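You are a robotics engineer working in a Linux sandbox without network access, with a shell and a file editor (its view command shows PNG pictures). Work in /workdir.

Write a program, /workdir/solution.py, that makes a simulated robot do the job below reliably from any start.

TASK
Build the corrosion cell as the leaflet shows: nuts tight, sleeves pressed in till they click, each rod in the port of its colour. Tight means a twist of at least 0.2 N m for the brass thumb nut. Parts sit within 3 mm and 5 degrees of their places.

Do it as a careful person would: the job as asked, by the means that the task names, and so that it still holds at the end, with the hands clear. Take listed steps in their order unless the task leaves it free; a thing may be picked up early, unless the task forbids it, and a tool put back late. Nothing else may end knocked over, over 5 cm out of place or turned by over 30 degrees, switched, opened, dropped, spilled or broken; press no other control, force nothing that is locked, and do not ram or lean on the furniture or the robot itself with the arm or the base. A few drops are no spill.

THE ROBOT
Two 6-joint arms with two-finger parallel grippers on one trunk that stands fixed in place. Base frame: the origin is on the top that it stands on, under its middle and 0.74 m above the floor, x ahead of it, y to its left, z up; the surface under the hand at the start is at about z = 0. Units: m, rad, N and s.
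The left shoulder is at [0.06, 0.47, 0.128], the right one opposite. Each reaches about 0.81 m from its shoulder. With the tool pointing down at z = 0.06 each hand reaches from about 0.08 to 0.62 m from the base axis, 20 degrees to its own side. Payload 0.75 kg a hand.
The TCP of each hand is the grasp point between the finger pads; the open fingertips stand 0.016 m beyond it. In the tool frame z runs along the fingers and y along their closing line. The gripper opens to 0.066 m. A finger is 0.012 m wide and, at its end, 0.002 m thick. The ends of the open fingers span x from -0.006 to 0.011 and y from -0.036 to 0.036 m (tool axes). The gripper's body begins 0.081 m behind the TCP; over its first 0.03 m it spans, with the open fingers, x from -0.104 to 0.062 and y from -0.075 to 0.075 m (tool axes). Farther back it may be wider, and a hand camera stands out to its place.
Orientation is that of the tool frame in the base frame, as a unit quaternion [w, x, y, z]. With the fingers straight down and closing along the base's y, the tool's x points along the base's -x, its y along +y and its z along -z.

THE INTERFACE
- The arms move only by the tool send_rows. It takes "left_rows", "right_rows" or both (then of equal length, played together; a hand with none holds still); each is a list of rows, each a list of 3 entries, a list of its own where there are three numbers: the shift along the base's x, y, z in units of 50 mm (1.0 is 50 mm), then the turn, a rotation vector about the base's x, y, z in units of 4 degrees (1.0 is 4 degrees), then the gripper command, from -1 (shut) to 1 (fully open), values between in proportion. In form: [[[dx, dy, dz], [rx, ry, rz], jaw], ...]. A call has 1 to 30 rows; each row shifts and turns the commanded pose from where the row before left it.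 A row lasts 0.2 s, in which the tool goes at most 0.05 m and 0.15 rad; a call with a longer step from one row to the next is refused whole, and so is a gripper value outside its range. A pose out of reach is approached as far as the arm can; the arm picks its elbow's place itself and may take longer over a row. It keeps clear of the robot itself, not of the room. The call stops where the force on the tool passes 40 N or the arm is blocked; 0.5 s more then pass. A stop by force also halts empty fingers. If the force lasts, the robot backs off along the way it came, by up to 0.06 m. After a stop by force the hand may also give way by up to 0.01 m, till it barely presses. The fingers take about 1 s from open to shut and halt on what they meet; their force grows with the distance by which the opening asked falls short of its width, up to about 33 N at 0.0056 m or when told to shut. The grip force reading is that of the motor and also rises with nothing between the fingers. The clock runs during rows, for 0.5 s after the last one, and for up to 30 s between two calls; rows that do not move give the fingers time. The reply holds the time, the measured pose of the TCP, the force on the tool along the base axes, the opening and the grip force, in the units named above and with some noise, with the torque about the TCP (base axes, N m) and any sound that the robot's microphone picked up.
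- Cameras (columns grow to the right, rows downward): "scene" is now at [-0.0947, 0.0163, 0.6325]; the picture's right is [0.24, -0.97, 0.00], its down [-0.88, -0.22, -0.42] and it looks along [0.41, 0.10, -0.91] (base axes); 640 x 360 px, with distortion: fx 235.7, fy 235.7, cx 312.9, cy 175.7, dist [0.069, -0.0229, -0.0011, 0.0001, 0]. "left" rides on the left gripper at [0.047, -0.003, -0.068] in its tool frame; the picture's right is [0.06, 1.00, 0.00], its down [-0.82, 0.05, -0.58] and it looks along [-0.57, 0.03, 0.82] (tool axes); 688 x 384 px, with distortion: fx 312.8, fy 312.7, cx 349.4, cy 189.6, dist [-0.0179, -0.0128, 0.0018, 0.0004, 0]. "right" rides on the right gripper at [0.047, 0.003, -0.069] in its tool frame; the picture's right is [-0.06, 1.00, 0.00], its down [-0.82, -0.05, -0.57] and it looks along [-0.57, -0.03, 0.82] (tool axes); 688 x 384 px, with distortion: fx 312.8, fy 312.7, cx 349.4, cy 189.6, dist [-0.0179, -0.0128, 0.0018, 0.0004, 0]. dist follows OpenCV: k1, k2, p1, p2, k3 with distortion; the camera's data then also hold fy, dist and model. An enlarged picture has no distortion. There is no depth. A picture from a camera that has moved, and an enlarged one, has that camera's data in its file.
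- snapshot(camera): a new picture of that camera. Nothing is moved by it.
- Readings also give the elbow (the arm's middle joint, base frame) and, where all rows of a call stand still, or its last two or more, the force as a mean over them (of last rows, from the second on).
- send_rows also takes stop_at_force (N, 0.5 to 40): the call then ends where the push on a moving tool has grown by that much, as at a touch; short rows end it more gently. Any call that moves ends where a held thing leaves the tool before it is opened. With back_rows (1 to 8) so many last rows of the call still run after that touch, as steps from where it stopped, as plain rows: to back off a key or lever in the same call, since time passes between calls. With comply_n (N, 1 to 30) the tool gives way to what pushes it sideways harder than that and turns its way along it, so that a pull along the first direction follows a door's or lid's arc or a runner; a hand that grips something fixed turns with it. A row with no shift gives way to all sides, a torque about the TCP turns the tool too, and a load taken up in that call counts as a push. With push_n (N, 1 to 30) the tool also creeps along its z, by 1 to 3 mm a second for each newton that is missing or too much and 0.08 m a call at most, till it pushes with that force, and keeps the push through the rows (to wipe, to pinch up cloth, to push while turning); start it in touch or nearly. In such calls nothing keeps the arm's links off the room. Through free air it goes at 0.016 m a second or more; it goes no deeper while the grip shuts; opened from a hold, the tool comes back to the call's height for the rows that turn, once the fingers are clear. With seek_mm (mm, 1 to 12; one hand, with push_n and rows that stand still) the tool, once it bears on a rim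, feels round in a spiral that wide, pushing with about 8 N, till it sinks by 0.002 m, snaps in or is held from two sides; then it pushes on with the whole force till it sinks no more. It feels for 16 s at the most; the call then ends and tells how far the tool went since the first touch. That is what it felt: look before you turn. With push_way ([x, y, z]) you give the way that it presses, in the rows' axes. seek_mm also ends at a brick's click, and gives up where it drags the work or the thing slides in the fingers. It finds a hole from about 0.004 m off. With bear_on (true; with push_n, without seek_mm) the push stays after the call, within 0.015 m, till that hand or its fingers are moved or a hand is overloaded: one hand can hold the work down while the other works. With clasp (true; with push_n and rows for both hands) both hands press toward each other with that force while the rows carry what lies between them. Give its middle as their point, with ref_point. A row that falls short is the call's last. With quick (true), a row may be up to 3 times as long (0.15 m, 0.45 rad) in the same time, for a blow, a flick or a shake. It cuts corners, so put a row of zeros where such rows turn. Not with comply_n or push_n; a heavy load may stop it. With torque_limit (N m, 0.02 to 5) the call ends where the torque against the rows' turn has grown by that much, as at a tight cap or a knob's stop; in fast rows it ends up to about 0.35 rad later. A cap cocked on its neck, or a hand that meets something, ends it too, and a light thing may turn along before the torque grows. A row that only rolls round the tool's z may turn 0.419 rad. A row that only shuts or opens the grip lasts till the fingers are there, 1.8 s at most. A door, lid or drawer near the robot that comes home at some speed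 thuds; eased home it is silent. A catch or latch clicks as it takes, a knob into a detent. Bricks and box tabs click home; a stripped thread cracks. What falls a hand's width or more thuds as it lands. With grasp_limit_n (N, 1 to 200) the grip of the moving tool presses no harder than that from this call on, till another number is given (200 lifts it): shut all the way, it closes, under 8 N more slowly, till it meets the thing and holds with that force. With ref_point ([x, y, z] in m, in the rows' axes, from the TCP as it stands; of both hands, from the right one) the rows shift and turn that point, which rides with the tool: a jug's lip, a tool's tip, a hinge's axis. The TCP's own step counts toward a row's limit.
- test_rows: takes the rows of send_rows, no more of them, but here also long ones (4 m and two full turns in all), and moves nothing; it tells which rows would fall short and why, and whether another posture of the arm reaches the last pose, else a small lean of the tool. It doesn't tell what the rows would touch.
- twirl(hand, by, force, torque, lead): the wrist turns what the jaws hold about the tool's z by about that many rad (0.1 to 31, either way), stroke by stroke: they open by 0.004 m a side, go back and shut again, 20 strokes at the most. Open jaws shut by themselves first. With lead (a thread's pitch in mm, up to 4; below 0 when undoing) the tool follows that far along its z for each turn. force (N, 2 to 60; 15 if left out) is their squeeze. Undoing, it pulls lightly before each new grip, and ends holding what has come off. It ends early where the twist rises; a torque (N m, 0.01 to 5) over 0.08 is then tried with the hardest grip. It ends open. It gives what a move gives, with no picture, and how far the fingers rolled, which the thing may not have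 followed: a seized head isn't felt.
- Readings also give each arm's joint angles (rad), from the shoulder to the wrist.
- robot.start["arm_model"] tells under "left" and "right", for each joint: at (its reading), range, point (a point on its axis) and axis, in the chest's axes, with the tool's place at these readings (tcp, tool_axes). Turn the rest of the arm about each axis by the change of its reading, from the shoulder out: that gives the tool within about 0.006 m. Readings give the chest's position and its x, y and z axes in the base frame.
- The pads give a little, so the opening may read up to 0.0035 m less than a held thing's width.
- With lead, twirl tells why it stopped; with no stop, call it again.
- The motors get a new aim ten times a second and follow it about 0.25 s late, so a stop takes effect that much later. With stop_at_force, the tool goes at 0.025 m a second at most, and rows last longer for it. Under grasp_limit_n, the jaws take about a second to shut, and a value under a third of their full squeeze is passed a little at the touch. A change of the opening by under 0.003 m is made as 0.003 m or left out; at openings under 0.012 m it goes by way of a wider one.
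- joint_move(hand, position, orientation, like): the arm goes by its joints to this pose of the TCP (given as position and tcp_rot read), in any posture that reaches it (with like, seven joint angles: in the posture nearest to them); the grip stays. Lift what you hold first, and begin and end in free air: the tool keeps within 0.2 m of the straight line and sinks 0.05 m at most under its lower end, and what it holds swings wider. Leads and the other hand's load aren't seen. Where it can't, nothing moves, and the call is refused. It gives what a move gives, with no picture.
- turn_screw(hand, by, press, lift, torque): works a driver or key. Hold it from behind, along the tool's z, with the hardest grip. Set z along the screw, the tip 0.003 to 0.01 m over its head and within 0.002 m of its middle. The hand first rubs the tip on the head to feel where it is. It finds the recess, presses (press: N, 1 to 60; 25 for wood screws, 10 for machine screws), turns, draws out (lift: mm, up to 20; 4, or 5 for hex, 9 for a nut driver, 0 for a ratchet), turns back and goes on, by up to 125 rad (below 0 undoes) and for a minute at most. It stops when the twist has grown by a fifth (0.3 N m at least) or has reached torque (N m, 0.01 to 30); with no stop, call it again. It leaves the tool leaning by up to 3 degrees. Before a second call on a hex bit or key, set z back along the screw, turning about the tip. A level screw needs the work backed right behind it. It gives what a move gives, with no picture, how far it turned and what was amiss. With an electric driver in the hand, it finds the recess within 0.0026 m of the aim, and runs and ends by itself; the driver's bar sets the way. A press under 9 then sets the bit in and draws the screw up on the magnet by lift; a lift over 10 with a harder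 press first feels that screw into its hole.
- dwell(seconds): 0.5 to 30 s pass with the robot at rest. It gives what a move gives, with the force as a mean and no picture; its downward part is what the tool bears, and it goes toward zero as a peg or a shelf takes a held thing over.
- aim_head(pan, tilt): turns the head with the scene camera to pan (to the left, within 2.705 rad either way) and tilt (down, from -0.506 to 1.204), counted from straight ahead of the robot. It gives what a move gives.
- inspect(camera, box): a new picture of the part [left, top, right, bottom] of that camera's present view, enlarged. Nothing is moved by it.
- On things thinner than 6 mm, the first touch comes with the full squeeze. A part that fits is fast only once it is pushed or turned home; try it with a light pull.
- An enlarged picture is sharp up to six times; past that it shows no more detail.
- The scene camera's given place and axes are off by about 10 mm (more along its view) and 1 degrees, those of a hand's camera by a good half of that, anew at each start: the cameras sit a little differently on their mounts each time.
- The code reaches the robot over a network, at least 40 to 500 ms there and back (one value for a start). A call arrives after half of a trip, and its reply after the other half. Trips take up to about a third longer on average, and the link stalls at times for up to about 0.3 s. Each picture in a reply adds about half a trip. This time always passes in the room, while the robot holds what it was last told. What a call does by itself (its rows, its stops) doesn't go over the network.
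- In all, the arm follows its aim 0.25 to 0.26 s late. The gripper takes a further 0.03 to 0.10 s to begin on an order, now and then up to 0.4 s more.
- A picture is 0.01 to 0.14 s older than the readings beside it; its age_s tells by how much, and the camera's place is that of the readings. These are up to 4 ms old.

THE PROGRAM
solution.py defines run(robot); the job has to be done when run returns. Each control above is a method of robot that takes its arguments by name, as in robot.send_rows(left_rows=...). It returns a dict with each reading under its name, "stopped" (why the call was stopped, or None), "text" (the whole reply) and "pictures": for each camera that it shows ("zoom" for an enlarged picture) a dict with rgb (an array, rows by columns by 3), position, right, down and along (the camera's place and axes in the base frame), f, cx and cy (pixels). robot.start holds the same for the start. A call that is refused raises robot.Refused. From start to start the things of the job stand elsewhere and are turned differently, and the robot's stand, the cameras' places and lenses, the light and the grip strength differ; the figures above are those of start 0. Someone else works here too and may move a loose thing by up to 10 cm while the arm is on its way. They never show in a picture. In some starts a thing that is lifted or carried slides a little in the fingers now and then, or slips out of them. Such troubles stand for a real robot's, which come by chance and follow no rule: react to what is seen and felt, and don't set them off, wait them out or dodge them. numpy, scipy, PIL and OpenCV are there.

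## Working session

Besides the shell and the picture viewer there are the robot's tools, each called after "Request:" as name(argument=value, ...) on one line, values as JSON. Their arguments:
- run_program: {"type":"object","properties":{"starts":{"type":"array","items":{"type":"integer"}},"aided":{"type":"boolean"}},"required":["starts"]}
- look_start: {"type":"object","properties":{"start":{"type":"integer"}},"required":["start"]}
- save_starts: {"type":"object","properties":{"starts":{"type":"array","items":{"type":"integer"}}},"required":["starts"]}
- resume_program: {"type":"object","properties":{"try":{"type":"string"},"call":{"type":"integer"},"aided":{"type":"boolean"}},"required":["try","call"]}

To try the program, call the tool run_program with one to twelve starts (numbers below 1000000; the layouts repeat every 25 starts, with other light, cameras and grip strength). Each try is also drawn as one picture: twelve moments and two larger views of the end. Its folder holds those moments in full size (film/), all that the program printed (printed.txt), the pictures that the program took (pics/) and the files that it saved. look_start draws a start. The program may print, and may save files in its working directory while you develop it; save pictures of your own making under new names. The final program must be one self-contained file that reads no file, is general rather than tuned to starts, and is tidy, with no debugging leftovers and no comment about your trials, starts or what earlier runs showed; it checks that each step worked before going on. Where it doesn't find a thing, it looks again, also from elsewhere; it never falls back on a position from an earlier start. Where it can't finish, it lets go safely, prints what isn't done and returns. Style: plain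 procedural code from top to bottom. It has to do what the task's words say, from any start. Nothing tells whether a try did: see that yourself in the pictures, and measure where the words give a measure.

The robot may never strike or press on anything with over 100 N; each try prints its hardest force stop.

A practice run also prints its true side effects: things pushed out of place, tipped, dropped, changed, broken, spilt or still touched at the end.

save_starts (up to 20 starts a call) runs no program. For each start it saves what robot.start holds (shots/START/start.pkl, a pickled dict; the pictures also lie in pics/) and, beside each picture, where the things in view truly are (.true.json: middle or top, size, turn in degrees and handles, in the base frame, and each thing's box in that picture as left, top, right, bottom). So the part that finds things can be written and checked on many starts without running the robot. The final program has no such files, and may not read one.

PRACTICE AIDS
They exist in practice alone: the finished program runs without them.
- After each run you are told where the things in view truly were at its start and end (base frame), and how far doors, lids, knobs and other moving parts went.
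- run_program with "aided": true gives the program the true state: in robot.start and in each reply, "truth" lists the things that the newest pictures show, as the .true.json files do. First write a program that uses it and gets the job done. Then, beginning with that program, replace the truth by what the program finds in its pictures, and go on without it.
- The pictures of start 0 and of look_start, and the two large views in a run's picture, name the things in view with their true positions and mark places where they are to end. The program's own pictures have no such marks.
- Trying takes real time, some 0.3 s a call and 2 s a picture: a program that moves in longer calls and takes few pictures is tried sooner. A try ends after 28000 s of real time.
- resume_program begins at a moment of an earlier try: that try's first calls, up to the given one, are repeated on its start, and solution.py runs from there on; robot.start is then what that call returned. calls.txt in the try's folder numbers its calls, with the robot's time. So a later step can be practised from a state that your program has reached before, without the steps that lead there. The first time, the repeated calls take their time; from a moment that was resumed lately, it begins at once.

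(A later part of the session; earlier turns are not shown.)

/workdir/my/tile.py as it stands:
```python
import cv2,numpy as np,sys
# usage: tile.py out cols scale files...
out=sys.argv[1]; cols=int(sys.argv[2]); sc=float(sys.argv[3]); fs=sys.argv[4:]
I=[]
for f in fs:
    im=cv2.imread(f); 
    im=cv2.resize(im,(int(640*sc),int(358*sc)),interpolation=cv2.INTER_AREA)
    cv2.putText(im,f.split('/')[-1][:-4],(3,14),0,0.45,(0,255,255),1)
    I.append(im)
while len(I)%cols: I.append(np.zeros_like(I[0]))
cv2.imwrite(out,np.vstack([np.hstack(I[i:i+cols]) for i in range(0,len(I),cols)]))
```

```bash
cd /workdir; cat src/i_steps.py
```

```text
# ---------------------------------------------------------------- putting a part in its place

def look_at_cell(arm, heading=0.0):
    """Views the cell from above and measures where it stands."""
    mark = cell_mark(arm["things"])
    travel(arm, viewpoint(arm, apply(the(arm["things"], "stand")["pose"], (0, 0, 0.08)), 0.24, heading))
    locate(arm, mark, 0.012)


def check_seated(arm, part, seat):
    """Looks whether a part that was let go sits on its seat, and if so makes it part of the cell."""
    things, kind = arm["things"], part["kind"]
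    stand, pinch = the(things, "stand"), (0, 0, HANDLING[kind]["height"])
    for heading in (None, 0.0, 1.6)[1 if MODELS[kind]["radius"] > 0.02 else 0:]:
        part["pose"] = stand["pose"] @ seat
        if heading is not None:
            travel(arm, viewpoint(arm, apply(part["pose"], pinch), 0.2, heading))
        if kind != "lid":
            locate(arm, cell_mark(things), 0.008)
        part["pose"] = stand["pose"] @ seat
        T = measure(arm, part, 0.008)
        if T is not None:
            error = apply(T, pinch) - apply(part["pose"], pinch)
            note('seated',part['name'],error*1e3)
            if length(error[:2]) < 3 * MM and abs(error[2]) < 3 * MM:
                x, y, _ = apply(inverse(part["pose"]), T[:3, 3])
                part["seat"] = seat @ pose((x, y, 0)) if kind == "jar" else seat
                return
    part["pose"] = T
    raise Trouble("the %s does not sit in its place" % part["name"])


def install(arm, part, how, seat):
    """Takes a loose part and puts it on its seat, which is given in the stand's frame."""
    things, kind = arm["things"], part["kind"]
    stand, handling = the(things, "stand"), HANDLING[kind]
    if kind == "lid":
        look_at_cell(arm)
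    pick(arm, part, how, aslant=fallen(part["pose"]))
    seat = seat @ turned_to_suit(arm, stand["pose"] @ seat)
    travel(arm, raised(stand["pose"] @ seat, handling["rise"]) @ inverse(arm["grip"]))
    see_load(arm)
    if kind != "lid":
        locate(arm, cell_mark(things), 0.012)
    before = clicks(arm)
    lower(arm, stand["pose"] @ seat, handling["entry"], handling["rest"])
    if kind == "sleeve" and how[2] < 7 * DEG:
        press(arm, stand["pose"] @ seat @ inverse(arm["grip"]), before)
    let_go(arm)
    part["fast"] = clicks(arm) > before if kind == "sleeve" else kind != "nut"
    if clicks(arm) < before:
        in_port(things, "sleeve", seat)["fast"] = False
    check_seated(arm, part, raised(seat, 0.0 if part["fast"] else handling["rest"]))


def in_turn(job, parts, seats):
    """The parts, led by the one for the first seat, in such an order that one hand reaches each part and its seat."""
    cell = the(job["things"], "stand")["pose"]
    costs = [[min(max(0, reach_of(arm, part["pose"]) - 0.5) ** 2 + 3 * max(0, reach_of(arm, cell @ seat) - 0.5) ** 2
                  for arm in job["arms"]) for part in parts] for seat in seats]
    return [parts[i] for i in linear_sum_assignment(costs)[1]]


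def free_places(job, part, room):
    """Places on the bench, well apart, with this much room for a part; those that both hands reach come first."""
    points, places = lattice(0.12, 0.48, -0.36, 0.36, 0, 0, 0.03), []
    points = points[distances(points + 0.01 * UP, obstacles(job["things"], [part])) > room]
    for point in sorted(points, key=lambda p: max(reach_of(arm, pose(p)) for arm in job["arms"])):
        places += [point] if all(length(point - place) > 0.1 for place in places) else []
    return places


def bring_nearer(job, part, seat):
    """Moves a part to a free place on the bench from which it can be brought to its seat. Returns whether it could."""
    arms = job["arms"]
    for point in free_places(job, part, MODELS[part["kind"]]["radius"] + 0.025)[:6]:
        place = upright(*point, yaw_of(part["pose"]))
        cost, arm, how = plan_grasp(arms, part, place)
        if cost < math.inf and plan_grasp(arms, dict(part, pose=place, tried=[]), seat)[0] < math.inf:
            note('PLAN','NEARER',arm['side'],np.array(how[1:])/DEG,cost,fmt(place))
            pick(arm, part, how)
            set_down(arm, place @ turned_to_suit(arm, place))
            part["tried"] = []
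            return True
    return False


def handy_lies(job, part, places):
    """Poses in which a small part can be laid on one of these places such that a hand can stand it up from there."""
    kind, hold, around, lies = part["kind"], HANDLING[part["kind"]], obstacles(job["things"], [part]), []
    for place in places:
        costs = []
        for heading in HEADINGS[::2]:
            T = resting(kind, rot_z(heading) @ rot_y(math.pi / 2), place)
            if distances(load_points(kind, T)[:, :3], around).min() > 0.015:
                hands = [grasp_pose(T, hold, heading, -0.75), grasp_pose(T, hold, heading + math.pi, 0.75)]
                costs.append((min(aslant_cost(arm, hold, hand, around) for arm in job["arms"] for hand in hands), T))
        lies += [T for cost, T in costs if cost < min(cost for cost, _ in costs) + 1]
    return lies


def rescue(job, part):
    """Moves a small part that has fallen or is hard to get at to a free place. Returns whether it could.

    The part is stood up if the hand can turn that far, else laid down or left on its head. A rod is always laid down.
    """
    kind, places = part["kind"], (free_places(job, part, 0.07) + free_places(job, part, 0.04))[:5]
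    for tilt in (90,) if "rod" in kind else (0, 90, 180):
        targets = handy_lies(job, part, places) if tilt == 90 else [resting(kind, rot_y(tilt * DEG), p) for p in places]
        cost, arm, how, target = plan_righting(job["arms"], part, targets, usual_holds(kind) + other_holds(kind))
        note('PLAN','RESCUE',part['name'],fmt(part['pose']),cost,arm and (arm['side'],how[0]["height"],np.array(how[1:])/DEG,fmt(target)))
        if cost < math.inf:
            pick(arm, part, how, aslant=True)
            part["home"], part["tried"] = target @ turned_to_suit(arm, target), []
            set_down(arm, part["home"])
            return True
    return False


def plan_install(arms, part, seat):
    """The cost of bringing a part straight to its seat, the arm for it and its grip."""
    if not fallen(part["pose"]):
        return plan_grasp(arms, part, seat)
    return plan_righting(arms, part, [seat], usual_holds(part["kind"]) if "rod" in part["kind"] else [])[:3]


def make_handier(job, part, seat):
    """Moves a part that no hand can bring straight to its seat. Returns whether it could."""
    if fallen(part["pose"]):
        return rescue(job, part)
    return "rod" not in part["kind"] and (bring_nearer(job, part, seat) or part["kind"] in SMALL and rescue(job, part))


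def cut_margins(job, level):
    """Gives up some of the room that is kept round the leaflet and, at the second level, round the grippers."""
    the(job["things"], "leaflet")["doubt"] = -SPARE if level else 0.0
    for arm in job["arms"]:
        arm["slim"] = 0.7 * SPARE if level > 1 else 0.0


def install_next(job, name, seats):
    """Puts one of the loose parts of this name on the first of the seats that are left for them."""
    things = job["things"]
    find(job, things)
    parts = in_turn(job, [thing for thing in things if thing["name"] == name and thing["seat"] is None], seats)
    parts = [part for part in parts if lowest(part["kind"], part["pose"]) > 0.08] or parts
    seat = the(things, "stand")["pose"] @ seats[0]
    for level in range(3):
        cut_margins(job, level)
        for _ in range(3):
            for part in parts:
                cost, arm, how = plan_install(job["arms"], part, seat)
                note('PLAN',part['name'],arm and arm['side'],how and np.array(how[1:])/DEG,cost,level)
                if cost < math.inf:
                    return install(arm, part, how, seats[0])
            if not any(make_handier(job, part, seat) for part in parts):
                break
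    for part in parts:
        part["pose"] = None
    raise Trouble("no hand can bring the %s to its place" % name)


# ---------------------------------------------------------------- working on a part in the cell

def upright_hand(job, part, opening, pose_of, turns):
    """The arm, and heading and pitch, with which a hand works on a part of the cell as nearly upright as can be."""
    around, options = obstacles(job["things"], [part]), []
    for arm in job["arms"]:
        for pitch in np.arange(9) * 1.5 * DEG:
            for heading in bearing(arm["side"], part["pose"][:3, 3]) + np.array(turns):
                T = pose_of(part, heading, pitch)
                cost = pose_cost(arm, [T, backed_off(T, HOVER)], opening, around)
                options.append((cost + 12 * pitch, len(options), arm, heading, pitch))
    cost, _, arm, heading, pitch = min(options)
    note('UPRIGHT',part['name'],arm['side'],heading/DEG,pitch/DEG,cost)
    if cost == math.inf:
        raise Trouble("no hand reaches the %s in its place" % part["name"])
    return arm, heading, pitch


def hover_over(job, part, opening, pose_of, turns):
    """Brings a hand over a part of the cell, measures the cell, and returns the arm, its heading and its pitch."""
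    find(job, job["things"])
    arm, heading, pitch = upright_hand(job, part, opening, pose_of, turns)
    arm["opening"] = opening
    travel(arm, backed_off(pose_of(part, heading, pitch), HOVER))
    locate(arm, cell_mark(job["things"]), 0.012)
    return arm, heading, pitch


# ---------------------------------------------------------------- the sleeves

# The height, on each part, of the face that the fingertips press on, and their opening for it.
PRESSING = {"sleeve": (0.0225, 0.0125), "rod": (0.113, 0.008), "long rod": (0.131, 0.008)}


def in_port(things, kind, seat):
    """The sleeve or rod that sits on the axis of a seat, or None."""
    seated = [thing for thing in things if kind in thing["kind"] and thing["seat"] is not None]
    return next((thing for thing in seated if apart(thing["seat"], seat) < 0.01), None)


def press(arm, T, before):
    """Pushes straight down, ever harder, till one more click is heard or the hand sinks past T."""
    start = arm["q"].copy()
    for force in np.arange(9, 39, 3):
        if clicks(arm) > before or hand_at(arm)[2, 3] < T[2, 3] - 0.003 or length(arm["force"]) > 36:
            return
        if play(arm, [start - force * levers(arm, start)[:, 2] / STIFFNESS] * 2):
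            return
        note('press',force,(hand_at(arm)[:3,3]-T[:3,3])*1e3,arm['force'],arm['width'])


def fingertips_on(part, heading, pitch):
    R = tool_axes(heading, pitch)
    return pose(apply(part["pose"], (0, 0, PRESSING[part["kind"]][0])) - R @ TIP, R)


def press_home(job, sleeve):
    """Presses with the fingertips on a sleeve that stands in its port, or on the cap of the rod in it."""
    part = in_port(job["things"], "rod", sleeve["seat"]) or sleeve
    arm, heading, pitch = hover_over(job, part, PRESSING[part["kind"]][1], fingertips_on, HEADINGS)
    T, before = fingertips_on(part, heading, pitch), clicks(arm)
    close_in(arm, raised(T, 0.005 if part is sleeve else 0.013))
    dip(arm, hand_at(arm)[2, 3] - T[2, 3] + 0.002)
    press(arm, T, before)
    glide(arm, hand_at(arm))
    lift(arm, 0.05)
    if clicks(arm) > before:
        sleeve["fast"] = True


# ---------------------------------------------------------------- the nuts

LEAD = 1.25 * MM / (2 * math.pi)    # the thread's way for each rad
SNUG, TIGHT, FIRM = 0.1, 0.22, 0.3      # twists in N m; the task asks for 0.2
NUT_OPENING = 0.037


def on_nut(nut, heading, pitch):
    return grasp_pose(nut["pose"], HANDLING["nut"], heading, pitch) @ pose((PAD_MIDDLE, 0, 0))


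def nut_height(nut):
    return nut["seat"][2, 3] - NUT_SEAT * MM


def set_nut_height(things, nut, height):
    nut["seat"] = raised(nut["seat"], float(np.clip(height, 0, HANDLING["nut"]["rest"])) - nut_height(nut))
    nut["pose"] = the(things, "stand")["pose"] @ nut["seat"]


def surround_nut(job, nut):
    """Puts open fingers round a nut on its stud. Returns the arm and the angles between which its hand can roll."""
    arm, heading, pitch = hover_over(job, nut, NUT_OPENING + 0.003, on_nut, [0.0])
    arm["hold"] = HANDLING["nut"]
    close_in(arm, on_nut(nut, heading, pitch))
    around, body, span = obstacles(job["things"], [nut]), hand_points(arm, NUT_OPENING)[-len(BODY_POINTS):], []
    for sign in (-1, 1):
        postures = [np.r_[arm["aim"][:5], sign * a] for a in np.arange(0.5, 2.65, 0.15)]
        free = [clearance(arm["side"], q, hand_at(arm, q), body, around) > 0.012 for q in postures]
        span.append(postures[max(0, (free + [False]).index(False) - 1)][5])
    note('span',span)
    return arm, span


def check_centred(arm, nut, slack):
    """A hand that turns a nut off its axis would drag the cell along."""
    aside = length(apply(inverse(hand_at(arm)) @ nut["pose"], (0, 0, HANDLING["nut"]["height"]))[:2])
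    note('   aside %.1f'%(aside*1e3))
    if aside > slack:
        raise Trouble("the hand has drifted off a nut's axis")


def regrip(arm, nut, angle, force):
    """Lets go of the nut, rolls back to an angle, follows the nut down and grips it again at the right height."""
    above = lambda: hand_at(arm)[2, 3] - on_nut(nut, 0.0, 0.0)[2, 3]
    check_centred(arm, nut, 3.5 * MM)
    set_opening(arm, NUT_OPENING)
    if above() < -2 * MM:
        note('   low %.1f'%(above()*1e3))
        learn_sag(arm, 1.0)
        dip(arm, above() - MM)
    if roll(arm, angle):
        raise Trouble("the fingers met something beside a nut")
    for _ in range(3):
        for attempt in range(4):
            if not -3 * MM < above() < (1.2 + 0.6 * attempt) * MM:
                note('   off by %.1f'%(above()*1e3),(arm['q']-arm['aim'])*1e3)
                learn_sag(arm, 1.0 if attempt else 0.0)
                dip(arm, above() - np.sign(above()) * 0.5 * MM)
        shut(arm, force)
        note('regrip',(hand_at(arm)[:3,3]-on_nut(nut,0,0)[:3,3])*1e3,arm['width'],arm['reply'][arm['side']+'_grip_force'])
        if grips(arm) and abs(above()) < 4 * MM:
            return check_centred(arm, nut, 3.5 * MM)
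        set_opening(arm, NUT_OPENING)
    raise Trouble("the fingers lost a nut")


def turn_nut(arm, nut, angle, step, **limit):
    """Rolls the gripped nut on by an angle. Returns whether the twist reached the limit on the way."""
    start, height = arm["q"][5], nut_height(nut)
    set_nut_height(arm["things"], nut, height - angle * LEAD)
    stopped = roll(arm, arm["aim"][5] + angle, step, **limit)
    note('turned %.2f of %.2f'%(arm['q'][5]-start,angle),limit,'lag %.1f torque %.2f'%((arm['aim'][5]-arm['q'][5])*1e3,arm['reply'][arm['side']+'_ft_torque'][2]),arm['force'],(hand_at(arm)[:3,3]-on_nut(nut,0,0)[:3,3])*1e3)
    set_nut_height(arm["things"], nut, height - (arm["q"][5] - start) * LEAD)
    if not grips(arm) or stopped and "torque" not in stopped:
        raise Trouble("the fingers lost a nut")
    return bool(stopped)


def leave_nut(arm):
    set_opening(arm, NUT_OPENING)
    lift(arm, 0.05)


def run_down(job, nut):
    """Spins a nut down, with a light grip, till it is a little above the lid, which one nut alone would tilt."""
    arm, (low, high) = surround_nut(job, nut)
    while nut_height(nut) > 1.4 * MM:
        angle = min(high - low, (nut_height(nut) - 1.2 * MM) / LEAD)
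        regrip(arm, nut, max(low, min(-angle / 2, high - angle)), 14)
        turn_nut(arm, nut, angle, 0.4)
    leave_nut(arm)


def snug_down(job, nut):
    """Turns a nut till it bears on the lid."""
    arm, (low, high) = surround_nut(job, nut)
    for _ in range(math.ceil(30 / (high - low))):
        regrip(arm, nut, low, 200)
        if turn_nut(arm, nut, high - low, 0.3, torque_limit=SNUG):
            return leave_nut(arm)
    raise Trouble("a nut does not come down on the lid")


def tighten(job, nut):
    """Turns a nut in short strokes, since slipping fingers drag the cell, till it is tight, and then a little more."""
    arm, _ = surround_nut(job, nut)
    for _ in range(12):
        regrip(arm, nut, -0.5, 200)
        if turn_nut(arm, nut, 0.8, 0.1, torque_limit=TIGHT):
            nut["fast"] = True
            turn_nut(arm, nut, 0.45, 0.08, torque_limit=FIRM)
            return leave_nut(arm)
    raise Trouble("a nut does not get tight")
```

```bash
cd /workdir; cat src/b_parts.py; ls runs/059_start258/dbg | sed -n 75,130p | grep jpg
```

```text
# ---------------------------------------------------------------- the parts
# Sizes in mm, from the middle of each part's foot.

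STUDS = [polar(65, a * DEG) for a in (0, 125, -125)]
PORTS = [("green", (0, 0, 28.2))] + [
    (colour, polar(33, a * DEG) + (10.0,))
    for colour, a in (("red", 72), ("red", 288), ("yellow", 216), ("blue", 144), ("purple", 0))]
JAR_SEAT, GASKET_SEAT, LID_SEAT, NUT_SEAT, ROD_SEAT = 9, 83, 94, 104, 31
SPIGOT = 9
KEYED = ("stand", "lid")
SMALL = ("nut", "sleeve", "rod", "long rod")
RACK_DEPTH = 36 * MM
RACK_SLOTS = (np.arange(6) - 2.5) * 46 * MM


def part_model(rims, flanks, solids, tubes=None, faint=6.0):
    """Edges to be seen, and tubes (x, y, z0, z1, outer radius, inner radius) to keep clear of."""
    tubes = [s + (-99,) for s in solids] if tubes is None else tubes
    rims, flanks, solids, tubes = ([tuple(v * MM for v in e) for e in es] for es in (rims, flanks, solids, tubes))
    return {"rims": rims, "flanks": flanks, "solids": solids, "tubes": np.array(tubes), "faint": faint,
            "middle": float(np.mean([r[2] for r in rims])), "top": max(t[3] for t in tubes),
            "radius": max(math.hypot(t[0], t[1]) + t[4] for t in tubes)}


def rod_kind(colour):
    return "long rod" if colour == "green" else "rod"


def rod_model(shaft):
    """A shaft of this length under a chamfered cap with a pin."""
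    return part_model(
        [(0, 0, shaft + 26, 7.15), (0, 0, shaft + 25.2, 7.95), (0, 0, shaft + 1, 7.95), (0, 0, 3.6, 3.97)],
        [(0, 0, shaft + 2, shaft + 24, 7.95), (0, 0, 5, shaft - 1, 3.97)],
        [(0, 0, 3, shaft + 1, 3.9), (0, 0, shaft + 1, shaft + 25.2, 7.9), (0, 0, shaft + 25, shaft + 26, 7.05),
         (0, 0, shaft + 26, shaft + 36, 3)])


MODELS = {
    "stand": part_model([(0, 0, 15.4, 77.4), (0, 0, 15.4, 52)] + [(x, y, 120, 3) for x, y in STUDS],
                        [(x, y, 22, 116, 3.95) for x, y in STUDS],
                        [(0, 0, 0, 15.4, 77.4)] + [(x, y, 0, 119, 3.95) for x, y in STUDS], faint=5.0),
    "jar": part_model([(0, 0, 81.5, 50), (0, 0, 81.5, 47.1), (0, 0, 0.3, 50), (0, 0, 3, 47.1)],
                      [(0, 0, 5, 78, 50)], [], [(0, 0, 0, 82, 50, 47), (0, 0, 0, 3, 50, -99)], faint=2.5),
    "gasket": part_model([(0, 0, 10.9, 55.8), (0, 0, 10.9, 43.8)], [], [], [(0, 0, 0, 11, 56, 44)]),
    "lid": part_model([(0, 0, 10, 78.1), (0, 0, 28.2, 13.7)] + [(x, y, 10, 13.83) for _, (x, y, _) in PORTS[1:]]
                      + [(x, y, 9.5, 4.5) for x, y in STUDS], [],
                      [(0, 0, 0, 9.5, 78), (0, 0, 0, 28.2, 13.9)]),
    "nut": part_model([(0, 0, 15.5, 13), (0, 0, 15.5, 5.1), (0, 0, 14.7, 4.3), (0, 0, 4.2, 13.5), (0, 0, 0, 7.8),
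                       (0, 0, 0, 5.1), (0, 0, 0.8, 4.3)], [(0, 0, 5.5, 14, 13.4)],
                      [(0, 0, 4.5, 15, 13.0), (0, 0, 0, 4.5, 8)], [(0, 0, 0, 16, 13.8, -99)]),
    "sleeve": part_model([(0, 0, 22.4, 10.45), (0, 0, 22.1, 4.3), (0, 0, 9.3, 10.45), (0, 0, 0.5, 6.7),
                          (0, 0, 0.2, 4.6)], [(0, 0, 10, 21.5, 10.5), (0, 0, 3, 8, 7)],
                         [(0, 0, 9, 22.4, 10.35), (0, 0, 1.5, 9, 6.9)]),
    "rod": rod_model(87),
    "long rod": rod_model(105),
}

# How each part is handled: the height of the pinch on the part, how far the fingertips reach past it,
# its distance from the part's axis, the width there, the opening before, and how far the part is lifted;
# then the heights over its seat at which it arrives, at which it enters and at which it comes to rest.
SIZES = ("height", "depth", "aside", "width", "opening", "lift", "rise", "entry", "rest")
HANDLING = {
    kind: dict(zip(SIZES, np.array(mm) * MM), kind=kind, lengthwise=False, cost=0.0) for kind, mm in {
        "jar": (70, 10, 48.5, 3, 24, 40, 128, 6.4, 0), "gasket": (6.5, 4, 50, 12, 26, 40, 54, 8, 0),
        "lid": (20.5, 6, 0, 28, 44, 40, 50, 26, 0), "nut": (11, 6, 0, 27, 42, 40, 52, 16, 7.5),
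        "sleeve": (17, 5, 0, 21, 35, 40, 52, 9, 1), "rod": (106, 7, 0, 16, 28, 55, 101, 87, 1),
        "long rod": (123, 8, 0, 16, 28, 55, 119, 105, 1)}.items()}


def usual_holds(kind):
    """How a part is held to be put on its seat; a ring may be pinched by its near or its far side."""
    hold = HANDLING[kind]
    return [hold, dict(hold, aside=-hold["aside"])] if hold["aside"] else [hold]


def other_holds(kind):
    """How else a small part may be held to be moved: a rod by its shaft, the others by their ends or with less room."""
    hold, top = dict(HANDLING[kind], cost=1.5), MODELS[kind]["top"]
    if "rod" in kind:
        return [dict(hold, height=height, depth=0.004, width=0.008, opening=0.022) for height in (0.07, 0.045, 0.02)]
    by_ends = dict(hold, height=top / 2, depth=0.007, width=top, opening=top + 0.014, lengthwise=True)
    return [by_ends] + [dict(h, depth=0.0035, opening=h["width"] + 0.006, cost=3.0) for h in (hold, by_ends)]


def overlap(hold):
    """How far the fingers reach down a part."""
    return MODELS[hold["kind"]]["top"] - hold["height"] + hold["depth"]


def lowest(kind, T):
    """The height of a part's lowest point."""
    if kind not in SMALL or not fallen(T):
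        return T[2, 3]
    return min(T[2, 3] + z * T[2, 2] - radius * math.sin(tilt_of(T))
               for _, _, z0, z1, radius in MODELS[kind]["solids"] for z in (z0, z1))


def head_of(kind, T):
    """The middle of the thick piece by which a small part is seen and held."""
    return apply(T, (0, 0, HANDLING[kind]["height"] - 4 * MM))


def resting(kind, R, place):
    """The pose of a small part that is turned by R and rests with its head over a place."""
    T = pose(place - head_of(kind, pose(R=R)), R)
    return raised(T, place[2] - lowest(kind, T))


def new_things():
    """Everything on the bench. A thing's pose is None till it is found, its seat till it is part of the cell."""
    kinds = ["leaflet", "rack", "stand", "jar", "gasket", "lid"] + ["nut"] * len(STUDS) + ["sleeve"] * len(PORTS)
    things = [{"kind": kind, "name": kind} for kind in kinds]
    things += [{"kind": rod_kind(colour), "name": colour + " rod", "colour": colour} for colour, _ in PORTS]
    return [dict(thing, pose=None, doubt=0.035, seat=np.eye(4) if thing["kind"] == "stand" else None,
                 fast=False, tried=[]) for thing in things]


def loose(things, kind):
    """The things of a kind that are not yet part of the cell."""
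    return [thing for thing in things if kind in thing["kind"] and thing["seat"] is None]


def the(things, kind):
    return next(thing for thing in things if thing["kind"] == kind)


def cell_mark(things):
    """The part by which the cell is best seen."""
    return the(things, "stand" if loose(things, "lid") else "lid")


def set_pose(things, part, T):
    """Gives a part a new pose, or None; the parts of the cell move as one."""
    part["pose"] = T
    if part["seat"] is not None:
        for thing in things:
            if thing["seat"] is not None:
                thing["pose"] = None if T is None else T @ inverse(part["seat"]) @ thing["seat"]


# ---------------------------------------------------------------- keeping clear

FULL_OPENING = 66 * MM
SPARE = 6 * MM      # by so much the balls that cover the gripper's body exceed it
TIP = np.array([2.5, 0.0, 16.0]) * MM
FINGER_EDGES = np.array([[(7.5, 1.73, 16), (14.91, 17.79, -20)], [(7.5, -0.08, 16), (-2.5, -0.08, 16)],
                         [(-2.5, -0.08, 16), (-18.71, 4.6, -30)]]) * MM
ROBOT_FEET = [(0, 0, 0, 0.03, 0.055, -1), (0, 0, 0, 0.13, 0.045, -1)] + [
    (x, y, 0, top, radius, -1) for x, y, _ in SHOULDER.values() for top, radius in ((0.02, 0.112), (0.16, 0.062))]
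MAST = (pose((-0.08, 0, 0.36), rot_y(-0.31)), (0.035, 0.035, 0.3))
SURROUNDINGS = [(pose(middle), (1.0, 1.0, 0.25)) for middle in ((0, 1.64, 0), (0, -1.64, 0), (-1.18, 0, 0))]


def finger_section(h):
    """Least and most x and y of a shut finger, h mm behind its tip."""
    return -2.5 - 0.352 * h, 7.5 + 0.21 * h + 0.4 * max(0, h - 48), 0.1 * h, min(1.7 + 0.446 * h, 14 + 0.13 * h)


def lattice(x0, x1, y0, y1, z0, z1, step):
    axes = [np.linspace(a, b, int(math.ceil((b - a) / step)) + 1) for a, b in ((x0, x1), (y0, y1), (z0, z1))]
    return np.stack(np.meshgrid(*axes), -1).reshape(-1, 3)


def padded(points, margin):
    return np.c_[points, np.full(len(points), margin)] * MM


FINGER_POINTS = np.vstack([padded(lattice(*finger_section(h), 16 - h, 16 - h, 5 + 0.1 * h), 0.06 * h)
                           for h in (0, 5, 11, 18, 26, 35, 45, 55, 66, 78)])
BODY_POINTS = np.vstack([
    padded(lattice(-18, 18, -68, 68, -84, -71, 13), 11), padded(lattice(-20, 10, -12, 12, -190, -100, 30), 24),
    padded(lattice(34, 54, 0, 0, -79, -79, 10), 18), padded(lattice(-92, -48, -12, 12, -122, -106, 24), 21)])


def hand_points(arm, opening):
    """Balls (x, y, z, radius) that cover the gripper, in the tool's frame."""
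    finger = FINGER_POINTS + (0, opening / 2, 0, 0)
    return np.vstack([finger, finger * (1, -1, 1, 1), BODY_POINTS - (0, 0, 0, arm["slim"])])


def load_points(kind, grip):
    """Balls that cover a part held at this pose in the tool's frame."""
    points = []
    for x, y, z0, z1, radius, _ in MODELS[kind]["tubes"]:
        a = np.linspace(0, 2 * math.pi, 24 if radius > 0.02 else 6, endpoint=False)
        for z in np.linspace(z0, z1, 2 + int((z1 - z0) / 0.015)):
            points.append(np.c_[x + radius * np.cos(a), y + radius * np.sin(a), np.full(len(a), z)])
    points = apply(grip, np.vstack(points))
    return np.c_[points, np.full(len(points), 0.005)]


def obstacles(things, without=()):
    """Upright tubes and boxes (pose, half sizes) for the robot, the things on the bench and what may stand by it."""
    tubes, boxes = list(ROBOT_FEET), [MAST] + SURROUNDINGS
    for thing in things:
        T, pad = thing["pose"], thing["doubt"]
        if any(thing is other for other in without) or T is None:
            continue
        if thing["kind"] == "leaflet":
            boxes.append((T @ pose((0.088, 0, 0.125), rot_y(0.548)), np.add((0.012, 0.22, 0.158), pad)))
            boxes.append((T @ pose((0.14, 0, 0.04)), np.add((0.08, 0.21, 0.05), pad)))
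        elif thing["kind"] == "rack":
            boxes.append((T @ pose((0, 0, 0.02)), (0.021 + pad, 0.139 + pad, 0.023)))
        else:
            for x, y, z0, z1, outer, inner in MODELS[thing["kind"]]["tubes"]:
                low, high = apply(T, [(x, y, z0), (x, y, z1)])
                if tilt_of(T) < 0.3:
                    tubes.append((*(low[:2] + high[:2]) / 2, low[2], high[2] + pad / 3, outer + pad, inner - pad))
                else:
                    boxes.append((pose((low + high) / 2, T[:3, :3]), (outer, outer, (z1 - z0) / 2)))
    return np.array(tubes), boxes


def distances(points, around):
    """Distance from each point to the nearest obstacle, the bench's top included."""
    tubes, boxes = around
    r = np.hypot(points[:, :1] - tubes[:, 0], points[:, 1:2] - tubes[:, 1])
    a = np.maximum(r - tubes[:, 4], tubes[:, 5] - r)
    b = np.maximum(points[:, 2:3] - tubes[:, 3], tubes[:, 2] - points[:, 2:3])
    nearest = np.where((a > 0) & (b > 0), np.hypot(a, b), np.maximum(a, b)).min(1)
    for T, half in boxes:
        e = abs((points - T[:3, 3]) @ T[:3, :3]) - half
        nearest = np.minimum(nearest, np.linalg.norm(np.maximum(e, 0), axis=1) + np.minimum(e.max(1), 0))
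    return nearest


def clearance(side, q, T, balls, around):
    """The least gap between the obstacles and the forearm at q or the balls of the hand at T."""
    R = rot_z(q[0]) @ rot_y(q[1])
    elbow = SHOULDER[side] + R @ UPPER_ARM
    forearm = elbow + np.outer((0, 0.1, 0.15, 0.2, 0.25, 0.3), (R @ rot_y(q[2]))[:, 2])
    points = np.vstack([apply(T, balls[:, :3]), forearm])
    radii = np.r_[balls[:, 3], np.full(len(forearm), 0.042)]
    over_bench = (points[:, 2] - radii + np.where(radii < 0.003, 0.006, 0)).min()
    return min(over_bench, (distances(points, around) - radii).min())


038_scene.jpg
039_search.jpg
040_search.jpg
041_search.jpg
042_search.jpg
043_search.jpg
044_search.jpg
045_search.jpg
046_search.jpg
047_search.jpg
048_search.jpg
049_search.jpg
050_search.jpg
051_search.jpg
052_search.jpg
053_search.jpg
054_search.jpg
055_scene.jpg
056_search.jpg
057_search.jpg
058_search.jpg
059_search.jpg
060_search.jpg
061_search.jpg
062_search.jpg
063_search.jpg
064_search.jpg
065_search.jpg
```

```bash
cd /workdir; d=runs/059_start258/dbg; python3 my/tile.py my/a.png 2 1.0 $d/037_load_lid.jpg $d/039_search.jpg $d/040_search.jpg $d/041_search.jpg $d/042_search.jpg $d/043_search.jpg; cat src/c_vision.py | sed -n 1,270p
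```

```text
# ---------------------------------------------------------------- pictures

BENCH_GREEN = np.array([0.81, 1.0, 0.87])


def given_pose(picture):
    u, _, v = np.linalg.svd(np.c_[picture["right"], picture["down"], picture["along"]])
    return pose(picture["position"], u @ v)


def balanced(rgb, tint):
    """The colours without their cast; glare stays white."""
    glare, rgb = np.clip((rgb - np.float32(235)) / 20, 0, 1), rgb * np.float32(tint)
    return rgb + glare * (rgb.max(2, keepdims=True) - rgb)


def make_view(picture, camera, tint=None):
    """A picture with its lens and the pose of its camera."""
    rgb = picture["rgb"] if tint is None else balanced(picture["rgb"], tint)
    return {"rgb": cv2.GaussianBlur(rgb.astype(np.float32), (0, 0), 0.7), "camera": camera,
            "f": np.array([picture["f"], picture.get("fy", picture["f"])]),
            "centre": np.array([picture["cx"], picture["cy"]]),
            "dist": np.array(picture.get("dist", np.zeros(5)), float),
            "size": np.array(picture["rgb"].shape[1::-1]), "hidden": None}


def tint_of(picture):
    """The gains that give the bench its usual green in a camera's picture of it."""
    view = make_view(picture, given_pose(picture))
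    pixels = project(view, lattice(0.1, 0.6, -0.55, 0.55, 0, 0, 0.005))
    pixels = pixels[in_sight(view, pixels)]
    if len(pixels) < 50:
        return np.ones(3)
    colours = sample(view["rgb"], pixels[None])[0] + 1
    hues = (colours / colours[:, 1:2])[colours[:, 1] > 0.6 * np.percentile(colours[:, 1], 85)]
    alike = [(abs(hues - hue).max(1) < 0.025) * (hue[0] * hue[2] < 0.9) for hue in hues[::len(hues) // 200 + 1]]
    most = max(alike, key=np.sum)
    return BENCH_GREEN / np.median(hues[most], axis=0) if most.any() else np.ones(3)


def mosaic(tiles, camera, tint, f=950.0):
    """One view made of enlarged pictures that were taken from the same place."""
    corners = np.array([(np.array(c) - (t["cx"], t["cy"])) / t["f"] * f for t in tiles
                        for c in ((0, 0), t["rgb"].shape[1::-1])])
    centre, size = -corners.min(0), np.ptp(corners, axis=0).astype(int)
    total = np.zeros((size[1], size[0], 4), np.float32)
    for t in tiles:
        s = f / t["f"]
        M = np.array([[s, 0, centre[0] - s * t["cx"]], [0, s, centre[1] - s * t["cy"]]])
        layers = np.dstack([balanced(t["rgb"], tint), np.ones(t["rgb"].shape[:2], np.float32)])
        tile = cv2.warpAffine(layers, M, tuple(size.tolist()))
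        both = (tile[..., 3] > 0.99) & (total[..., 3] > 0.99)
        if both.any():
            tile[..., :3] *= (total[both][:, :3] / total[both][:, 3:]).mean(0) / tile[both][:, :3].mean(0)
        total += tile
    picture = {"rgb": total[..., :3] / np.maximum(total[..., 3:], 1e-3), "f": f, "cx": centre[0], "cy": centre[1]}
    return dict(make_view(picture, camera), hidden=(total[..., 3] < 0.5).astype(np.uint8))


def project(view, points):
    """Pixels of points; those far outside the lens's field land far outside the picture."""
    X = (np.asarray(points, float) - view["camera"][:3, 3]) @ view["camera"][:3, :3]
    n = X[..., :2] / np.maximum(X[..., 2:], 0.003)
    x, y, k = n[..., 0], n[..., 1], view["dist"]
    r2 = np.minimum(x * x + y * y, 3.0)
    s = 1 + r2 * (k[0] + r2 * (k[1] + r2 * k[4]))
    xy = np.clip(x * y, -3, 3)
    bent = np.stack([x * s + 2 * k[2] * xy + k[3] * (r2 + 2 * np.minimum(x * x, 3)),
                     y * s + 2 * k[3] * xy + k[2] * (r2 + 2 * np.minimum(y * y, 3))], -1)
    return np.where(X[..., 2:] > 0.003, view["centre"] + view["f"] * bent, -1e4)


def on_plane(view, pixels, z):
    """Where the rays through these pixels meet the level plane at height z."""
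    K = np.array([[view["f"][0], 0, view["centre"][0]], [0, view["f"][1], view["centre"][1]], [0, 0, 1]])
    n = cv2.undistortPoints(np.array(pixels, float).reshape(-1, 1, 2), K, view["dist"]).reshape(-1, 2)
    rays = np.c_[n, np.ones(len(n))] @ view["camera"][:3, :3].T
    eye = view["camera"][:3, 3]
    return eye + rays * ((z - eye[2]) / np.minimum(rays[:, 2], -1e-3))[:, None]


def sample(image, pixels):
    m = np.clip(pixels, -50, 5000).astype(np.float32)
    shape = m.shape[:-1]
    m = m.reshape(-1, shape[-1], 2)
    out = cv2.remap(image, m, None, cv2.INTER_LINEAR, borderMode=cv2.BORDER_REPLICATE)
    return out.reshape(shape + image.shape[2:])


def in_sight(view, pixels, margin=3):
    ok = ((pixels > margin) & (pixels < view["size"] - 1 - margin)).all(-1)
    if view["hidden"] is not None:
        i = np.clip(pixels, 0, view["size"] - 1).astype(int)
        ok &= view["hidden"][i[..., 1], i[..., 0]] == 0
    return ok


# ---------------------------------------------------------------- fitting edge models
# A model has rims (x, y, z, radius), flanks (x, y, z0, z1, radius) of upright
# cylinders, and solids (x, y, z0, z1, radius) that hide what lies behind them.

def blocked(solids, points, eye):
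    """Which points are hidden from the eye by one of these upright cylinders."""
    out = np.zeros(len(points), bool)
    d = eye - points
    dz = np.where(abs(d[:, 2]) < 1e-9, 1e-9, d[:, 2])
    flat = np.maximum((d[:, :2] ** 2).sum(1), 1e-12)
    for x, y, z0, z1, radius in solids:
        a, b = (z0 + 0.3 * MM - points[:, 2]) / dz, (z1 - 0.3 * MM - points[:, 2]) / dz
        first, last = np.maximum(np.minimum(a, b), 0), np.minimum(np.maximum(a, b), 1)
        to = np.array([x, y]) - points[:, :2]
        t = np.clip((to * d[:, :2]).sum(1) / flat, first, np.maximum(first, last))
        out |= (first < last) & (np.linalg.norm(to - t[:, None] * d[:, :2], axis=1) < radius - 0.15 * MM)
    return out


def outline(model, T, view, others=(), spacing=3.0):
    """Visible edge points of a model at pose T: points, tangents (both in its frame) and edge numbers."""
    eye = apply(inverse(T), view["camera"][:3, 3])
    step = spacing * length(eye - (0, 0, model["middle"])) / view["f"][0]
    points, tangents, numbers = [], [], []
    for x, y, z, radius in model["rims"]:
        a = np.linspace(0, 2 * math.pi, int(np.clip(2 * math.pi * radius / step, 16, 160)), endpoint=False)
        points.append(np.c_[x + radius * np.cos(a), y + radius * np.sin(a), np.full(len(a), z)])
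        tangents.append(np.c_[-np.sin(a), np.cos(a), 0 * a])
        numbers.append(np.full(len(a), len(numbers)))
    for x, y, z0, z1, radius in model["flanks"]:
        toward = math.atan2(eye[1] - y, eye[0] - x)
        spread = math.acos(min(1.0, radius / max(math.hypot(eye[0] - x, eye[1] - y), 1e-6)))
        z = np.linspace(z0, z1, int(np.clip((z1 - z0) / step, 4, 30)) if spread > 0.3 else 0)
        both = [np.c_[np.tile(np.add((x, y), polar(radius, toward + s * spread)), (len(z), 1)), z] for s in (1, -1)]
        points.append(np.vstack(both))
        tangents.append(np.repeat([UP, -UP], len(z), axis=0))
        numbers.append(np.full(2 * len(z), len(numbers)))
    points, tangents, numbers = np.vstack(points), np.vstack(tangents), np.concatenate(numbers)
    ok = ~blocked(model["solids"], points, eye) & in_sight(view, project(view, apply(T, points)))
    for solids, S in others:
        wider = [(x, y, z0 - MM, z1 + MM, r + MM) for x, y, z0, z1, r in solids]
        ok &= ~blocked(wider, apply(inverse(S) @ T, points), apply(inverse(S), view["camera"][:3, 3]))
    return points[ok], tangents[ok], numbers[ok]


def edge_normals(view, T, points, tangents):
    pixels = project(view, apply(T, points))
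    along = project(view, apply(T, points + 1e-4 * tangents)) - pixels
    normals = np.c_[along[:, 1], -along[:, 0]]
    return pixels, normals / np.maximum(np.linalg.norm(normals, axis=1), 1e-9)[:, None]


def find_edges(view, pixels, normals, reach):
    """Offset and contrast of the clearest edge near each pixel, along its normal."""
    t = np.arange(-reach - 1, reach + 1.01, 0.5)
    profile = sample(view["rgb"], pixels[:, None] + normals[:, None] * t[:, None])
    level = profile.mean((1, 2))[:, None]
    slope = np.linalg.norm(profile[:, 3:] - profile[:, :-3], axis=2) / np.sqrt(level / 100 + 0.15)
    t = t[:-3] + 0.75
    peak = np.zeros_like(slope)
    peak[:, 1:-1] = slope[:, 1:-1] * (slope[:, 1:-1] >= slope[:, 2:]) * (slope[:, 1:-1] > slope[:, :-2])
    i = np.clip((np.sqrt(peak) / (1 + (t / reach) ** 2)).argmax(1), 1, len(t) - 2)
    k = np.arange(len(pixels))
    a, b, c = slope[k, i - 1], slope[k, i], slope[k, i + 1]
    return t[i] + 0.25 * np.clip((a - c) / np.minimum(a - 2 * b + c, -1e-6), -1, 1), peak[k, i]


def fit_edges(views, edges_of, guess, doubt, reach, faint=6.0):
    """Moves a pose from the guess till the edges lie on the pictures' edges.

    doubt is the guess's spread along and about its own axes, reach the widest
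    search in metres. Returns the pose, the share of edge points that were met
    and the pose's covariance.
    """
    doubt = np.maximum(np.array(doubt, float), 1e-7)
    T, share, weight = guess, 0.0, np.diag(1 / doubt ** 2)
    for part in (1.0, 1.0, 0.6, 0.35, 0.2, 0.1, 0.0, 0.0):
        rows, offsets, trust, scales = [], [], [], []
        for view in views:
            points, tangents = edges_of(T, view)[:2]
            if len(points) < 6:
                continue
            distance = length(apply(T, points.mean(0)) - view["camera"][:3, 3])
            window = max(2.0, part * reach * view["f"][0] / distance)
            pixels, normals = edge_normals(view, T, points, tangents)
            offset, contrast = find_edges(view, pixels, normals, window)
            rows.append(np.stack([((project(view, apply(nudged(T, 1e-5 * e), points)) - pixels) * normals).sum(1)
                                  for e in np.eye(6)], 1) / 1e-5)
            offsets.append(offset)
            trust.append(np.clip(contrast / faint - 0.5, 0, 1))
            scales.append(np.full(len(points), window / 3))
        if not rows:
            return guess, 0.0, np.diag(doubt ** 2)
        J, offset, trust, scale = np.vstack(rows), *map(np.concatenate, (offsets, trust, scales))
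        back, x = difference(T, guess), np.zeros(6)
        for widen in (3, 2, 1, 1, 1):
            w = trust / (1 + ((offset - J @ x) / (scale * widen)) ** 2) ** 2 / (3 * scale) ** 2
            weight = J.T @ (J * w[:, None]) + np.diag(1 / doubt ** 2)
            x = np.linalg.solve(weight, J.T @ (w * offset) + back / doubt ** 2)
        T = nudged(T, x)
        share = float(((abs(offset - J @ x) < 1.0) & (trust > 0.3)).mean()) * min(1.0, len(offset) / 30)
    return T, share, np.linalg.inv(weight)


def fit_model(views, model, guess, doubt, reach, others=()):
    return fit_edges(views, lambda T, view: outline(model, T, view, others), guess, doubt, reach, model["faint"])


def evidence(view, model, T, others):
    """How many edge points a model at T explains, beyond what clutter would; those out of sight count against it."""
    points, tangents, _ = outline(model, T, view, others)
    if len(points) < 12:
        return 0.0
    pixels, normals = edge_normals(view, T, points, tangents)
    aside = max(4, 1.5 * MM * view["f"][0] / length(apply(T, points.mean(0)) - view["camera"][:3, 3]))
    offsets, contrasts = np.stack([find_edges(view, pixels + normals * d, normals, 2.5) for d in (0, aside, -aside)], 1)
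    met = (abs(offsets) < 1.2) * np.clip(contrasts / (2 * model["faint"]), 0, 1)
    whole = len(outline(model, T, dict(view, hidden=None, centre=view["centre"] + 2000, size=view["size"] + 4000))[0])
    return float(((1, -0.25, -0.25) @ met - 0.4).sum()) - 0.12 * (whole - len(points))


def share_above_grain(view, model, T, others):
    """The share of a faint model's edge points at which the picture changes much more than it does round them."""
    points, tangents, _ = outline(model, T, view, others)
    if len(points) < 12:
        return 0.0
    pixels, normals = edge_normals(view, T, points, tangents)
    across = sample(view["rgb"], pixels[:, None] + normals[:, None] * np.arange(-24, 25)[:, None]).mean(2)
    across = cv2.blur(np.log(across + 15), (1, 5))
    slope = abs(across[:, 2:] - across[:, :-2])
    return float((slope[:, 22:25].max(1) > 4 * np.median(slope)).mean())


def edge_scores(view, model, T, shifts, blur, others=()):
    """How well the model's edges meet the picture's when it is shifted by each of these."""
    points, tangents, _ = outline(model, T, view, others)
    if len(points) < 12:
        return np.zeros(len(shifts))
    some = np.linspace(0, len(points) - 1, min(len(points), 110)).astype(int)
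    normals = edge_normals(view, T, points[some], tangents[some])[1]
    pixels = project(view, apply(T, points[some]) + shifts[:, None])
    low = np.clip(pixels.min((0, 1)) - 4 * blur, 0, view["size"] - 8).astype(int)
    high = np.clip(pixels.max((0, 1)) + 4 * blur, low + 8, view["size"]).astype(int)
    soft = np.sqrt(cv2.GaussianBlur(view["rgb"][low[1]:high[1], low[0]:high[0]], (0, 0), blur) + 15) * 20
    du, dv = (sample(cv2.Sobel(soft, cv2.CV_32F, *d) / 8 * blur * 2.5, pixels - low) for d in ((1, 0), (0, 1)))
    across = np.linalg.norm(du * normals[:, :1] + dv * normals[:, 1:], axis=2)
    along = np.linalg.norm(du * normals[:, 1:] - dv * normals[:, :1], axis=2)
    seen = in_sight(view, pixels)
    return (np.tanh((across - along) / (2 * model["faint"])) * seen).sum(1) / np.maximum(seen.sum(1), 0.7 * len(some))


def search_model(view, model, guess, radius, doubt, others=(), alternatives=(), count=4):
    """Fits of a model at the best matching places within a radius of the guess or its alternatives, the best first."""
    distance = length(apply(guess, (0, 0, model["middle"])) - view["camera"][:3, 3])
    step = max(radius / 45, 0.8 * MM, 1.5 * distance / view["f"][0])
    ticks = np.arange(-int(radius / step), int(radius / step) + 1) * step
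    shifts = np.array([(x, y, 0) for x in ticks for y in ticks if math.hypot(x, y) <= radius])
    blur, starts = max(1.0, 0.6 * step * view["f"][0] / distance), []
    for T in (guess, *alternatives):
        scores = edge_scores(view, model, T, shifts, blur, others)
        for _ in range(count):
            i = scores.argmax()
            starts.append((scores[i], shifted(T, shifts[i])))
            scores[np.linalg.norm(shifts - shifts[i], axis=1) < 3 * step] = -1
    starts.sort(key=lambda start: -start[0])
    fits = [fit_model([view], model, T, doubt, 2 * step + doubt[2] / 2, others) for _, T in starts[:count]]
    return sorted(fits, key=lambda fit: -fit[1])
```

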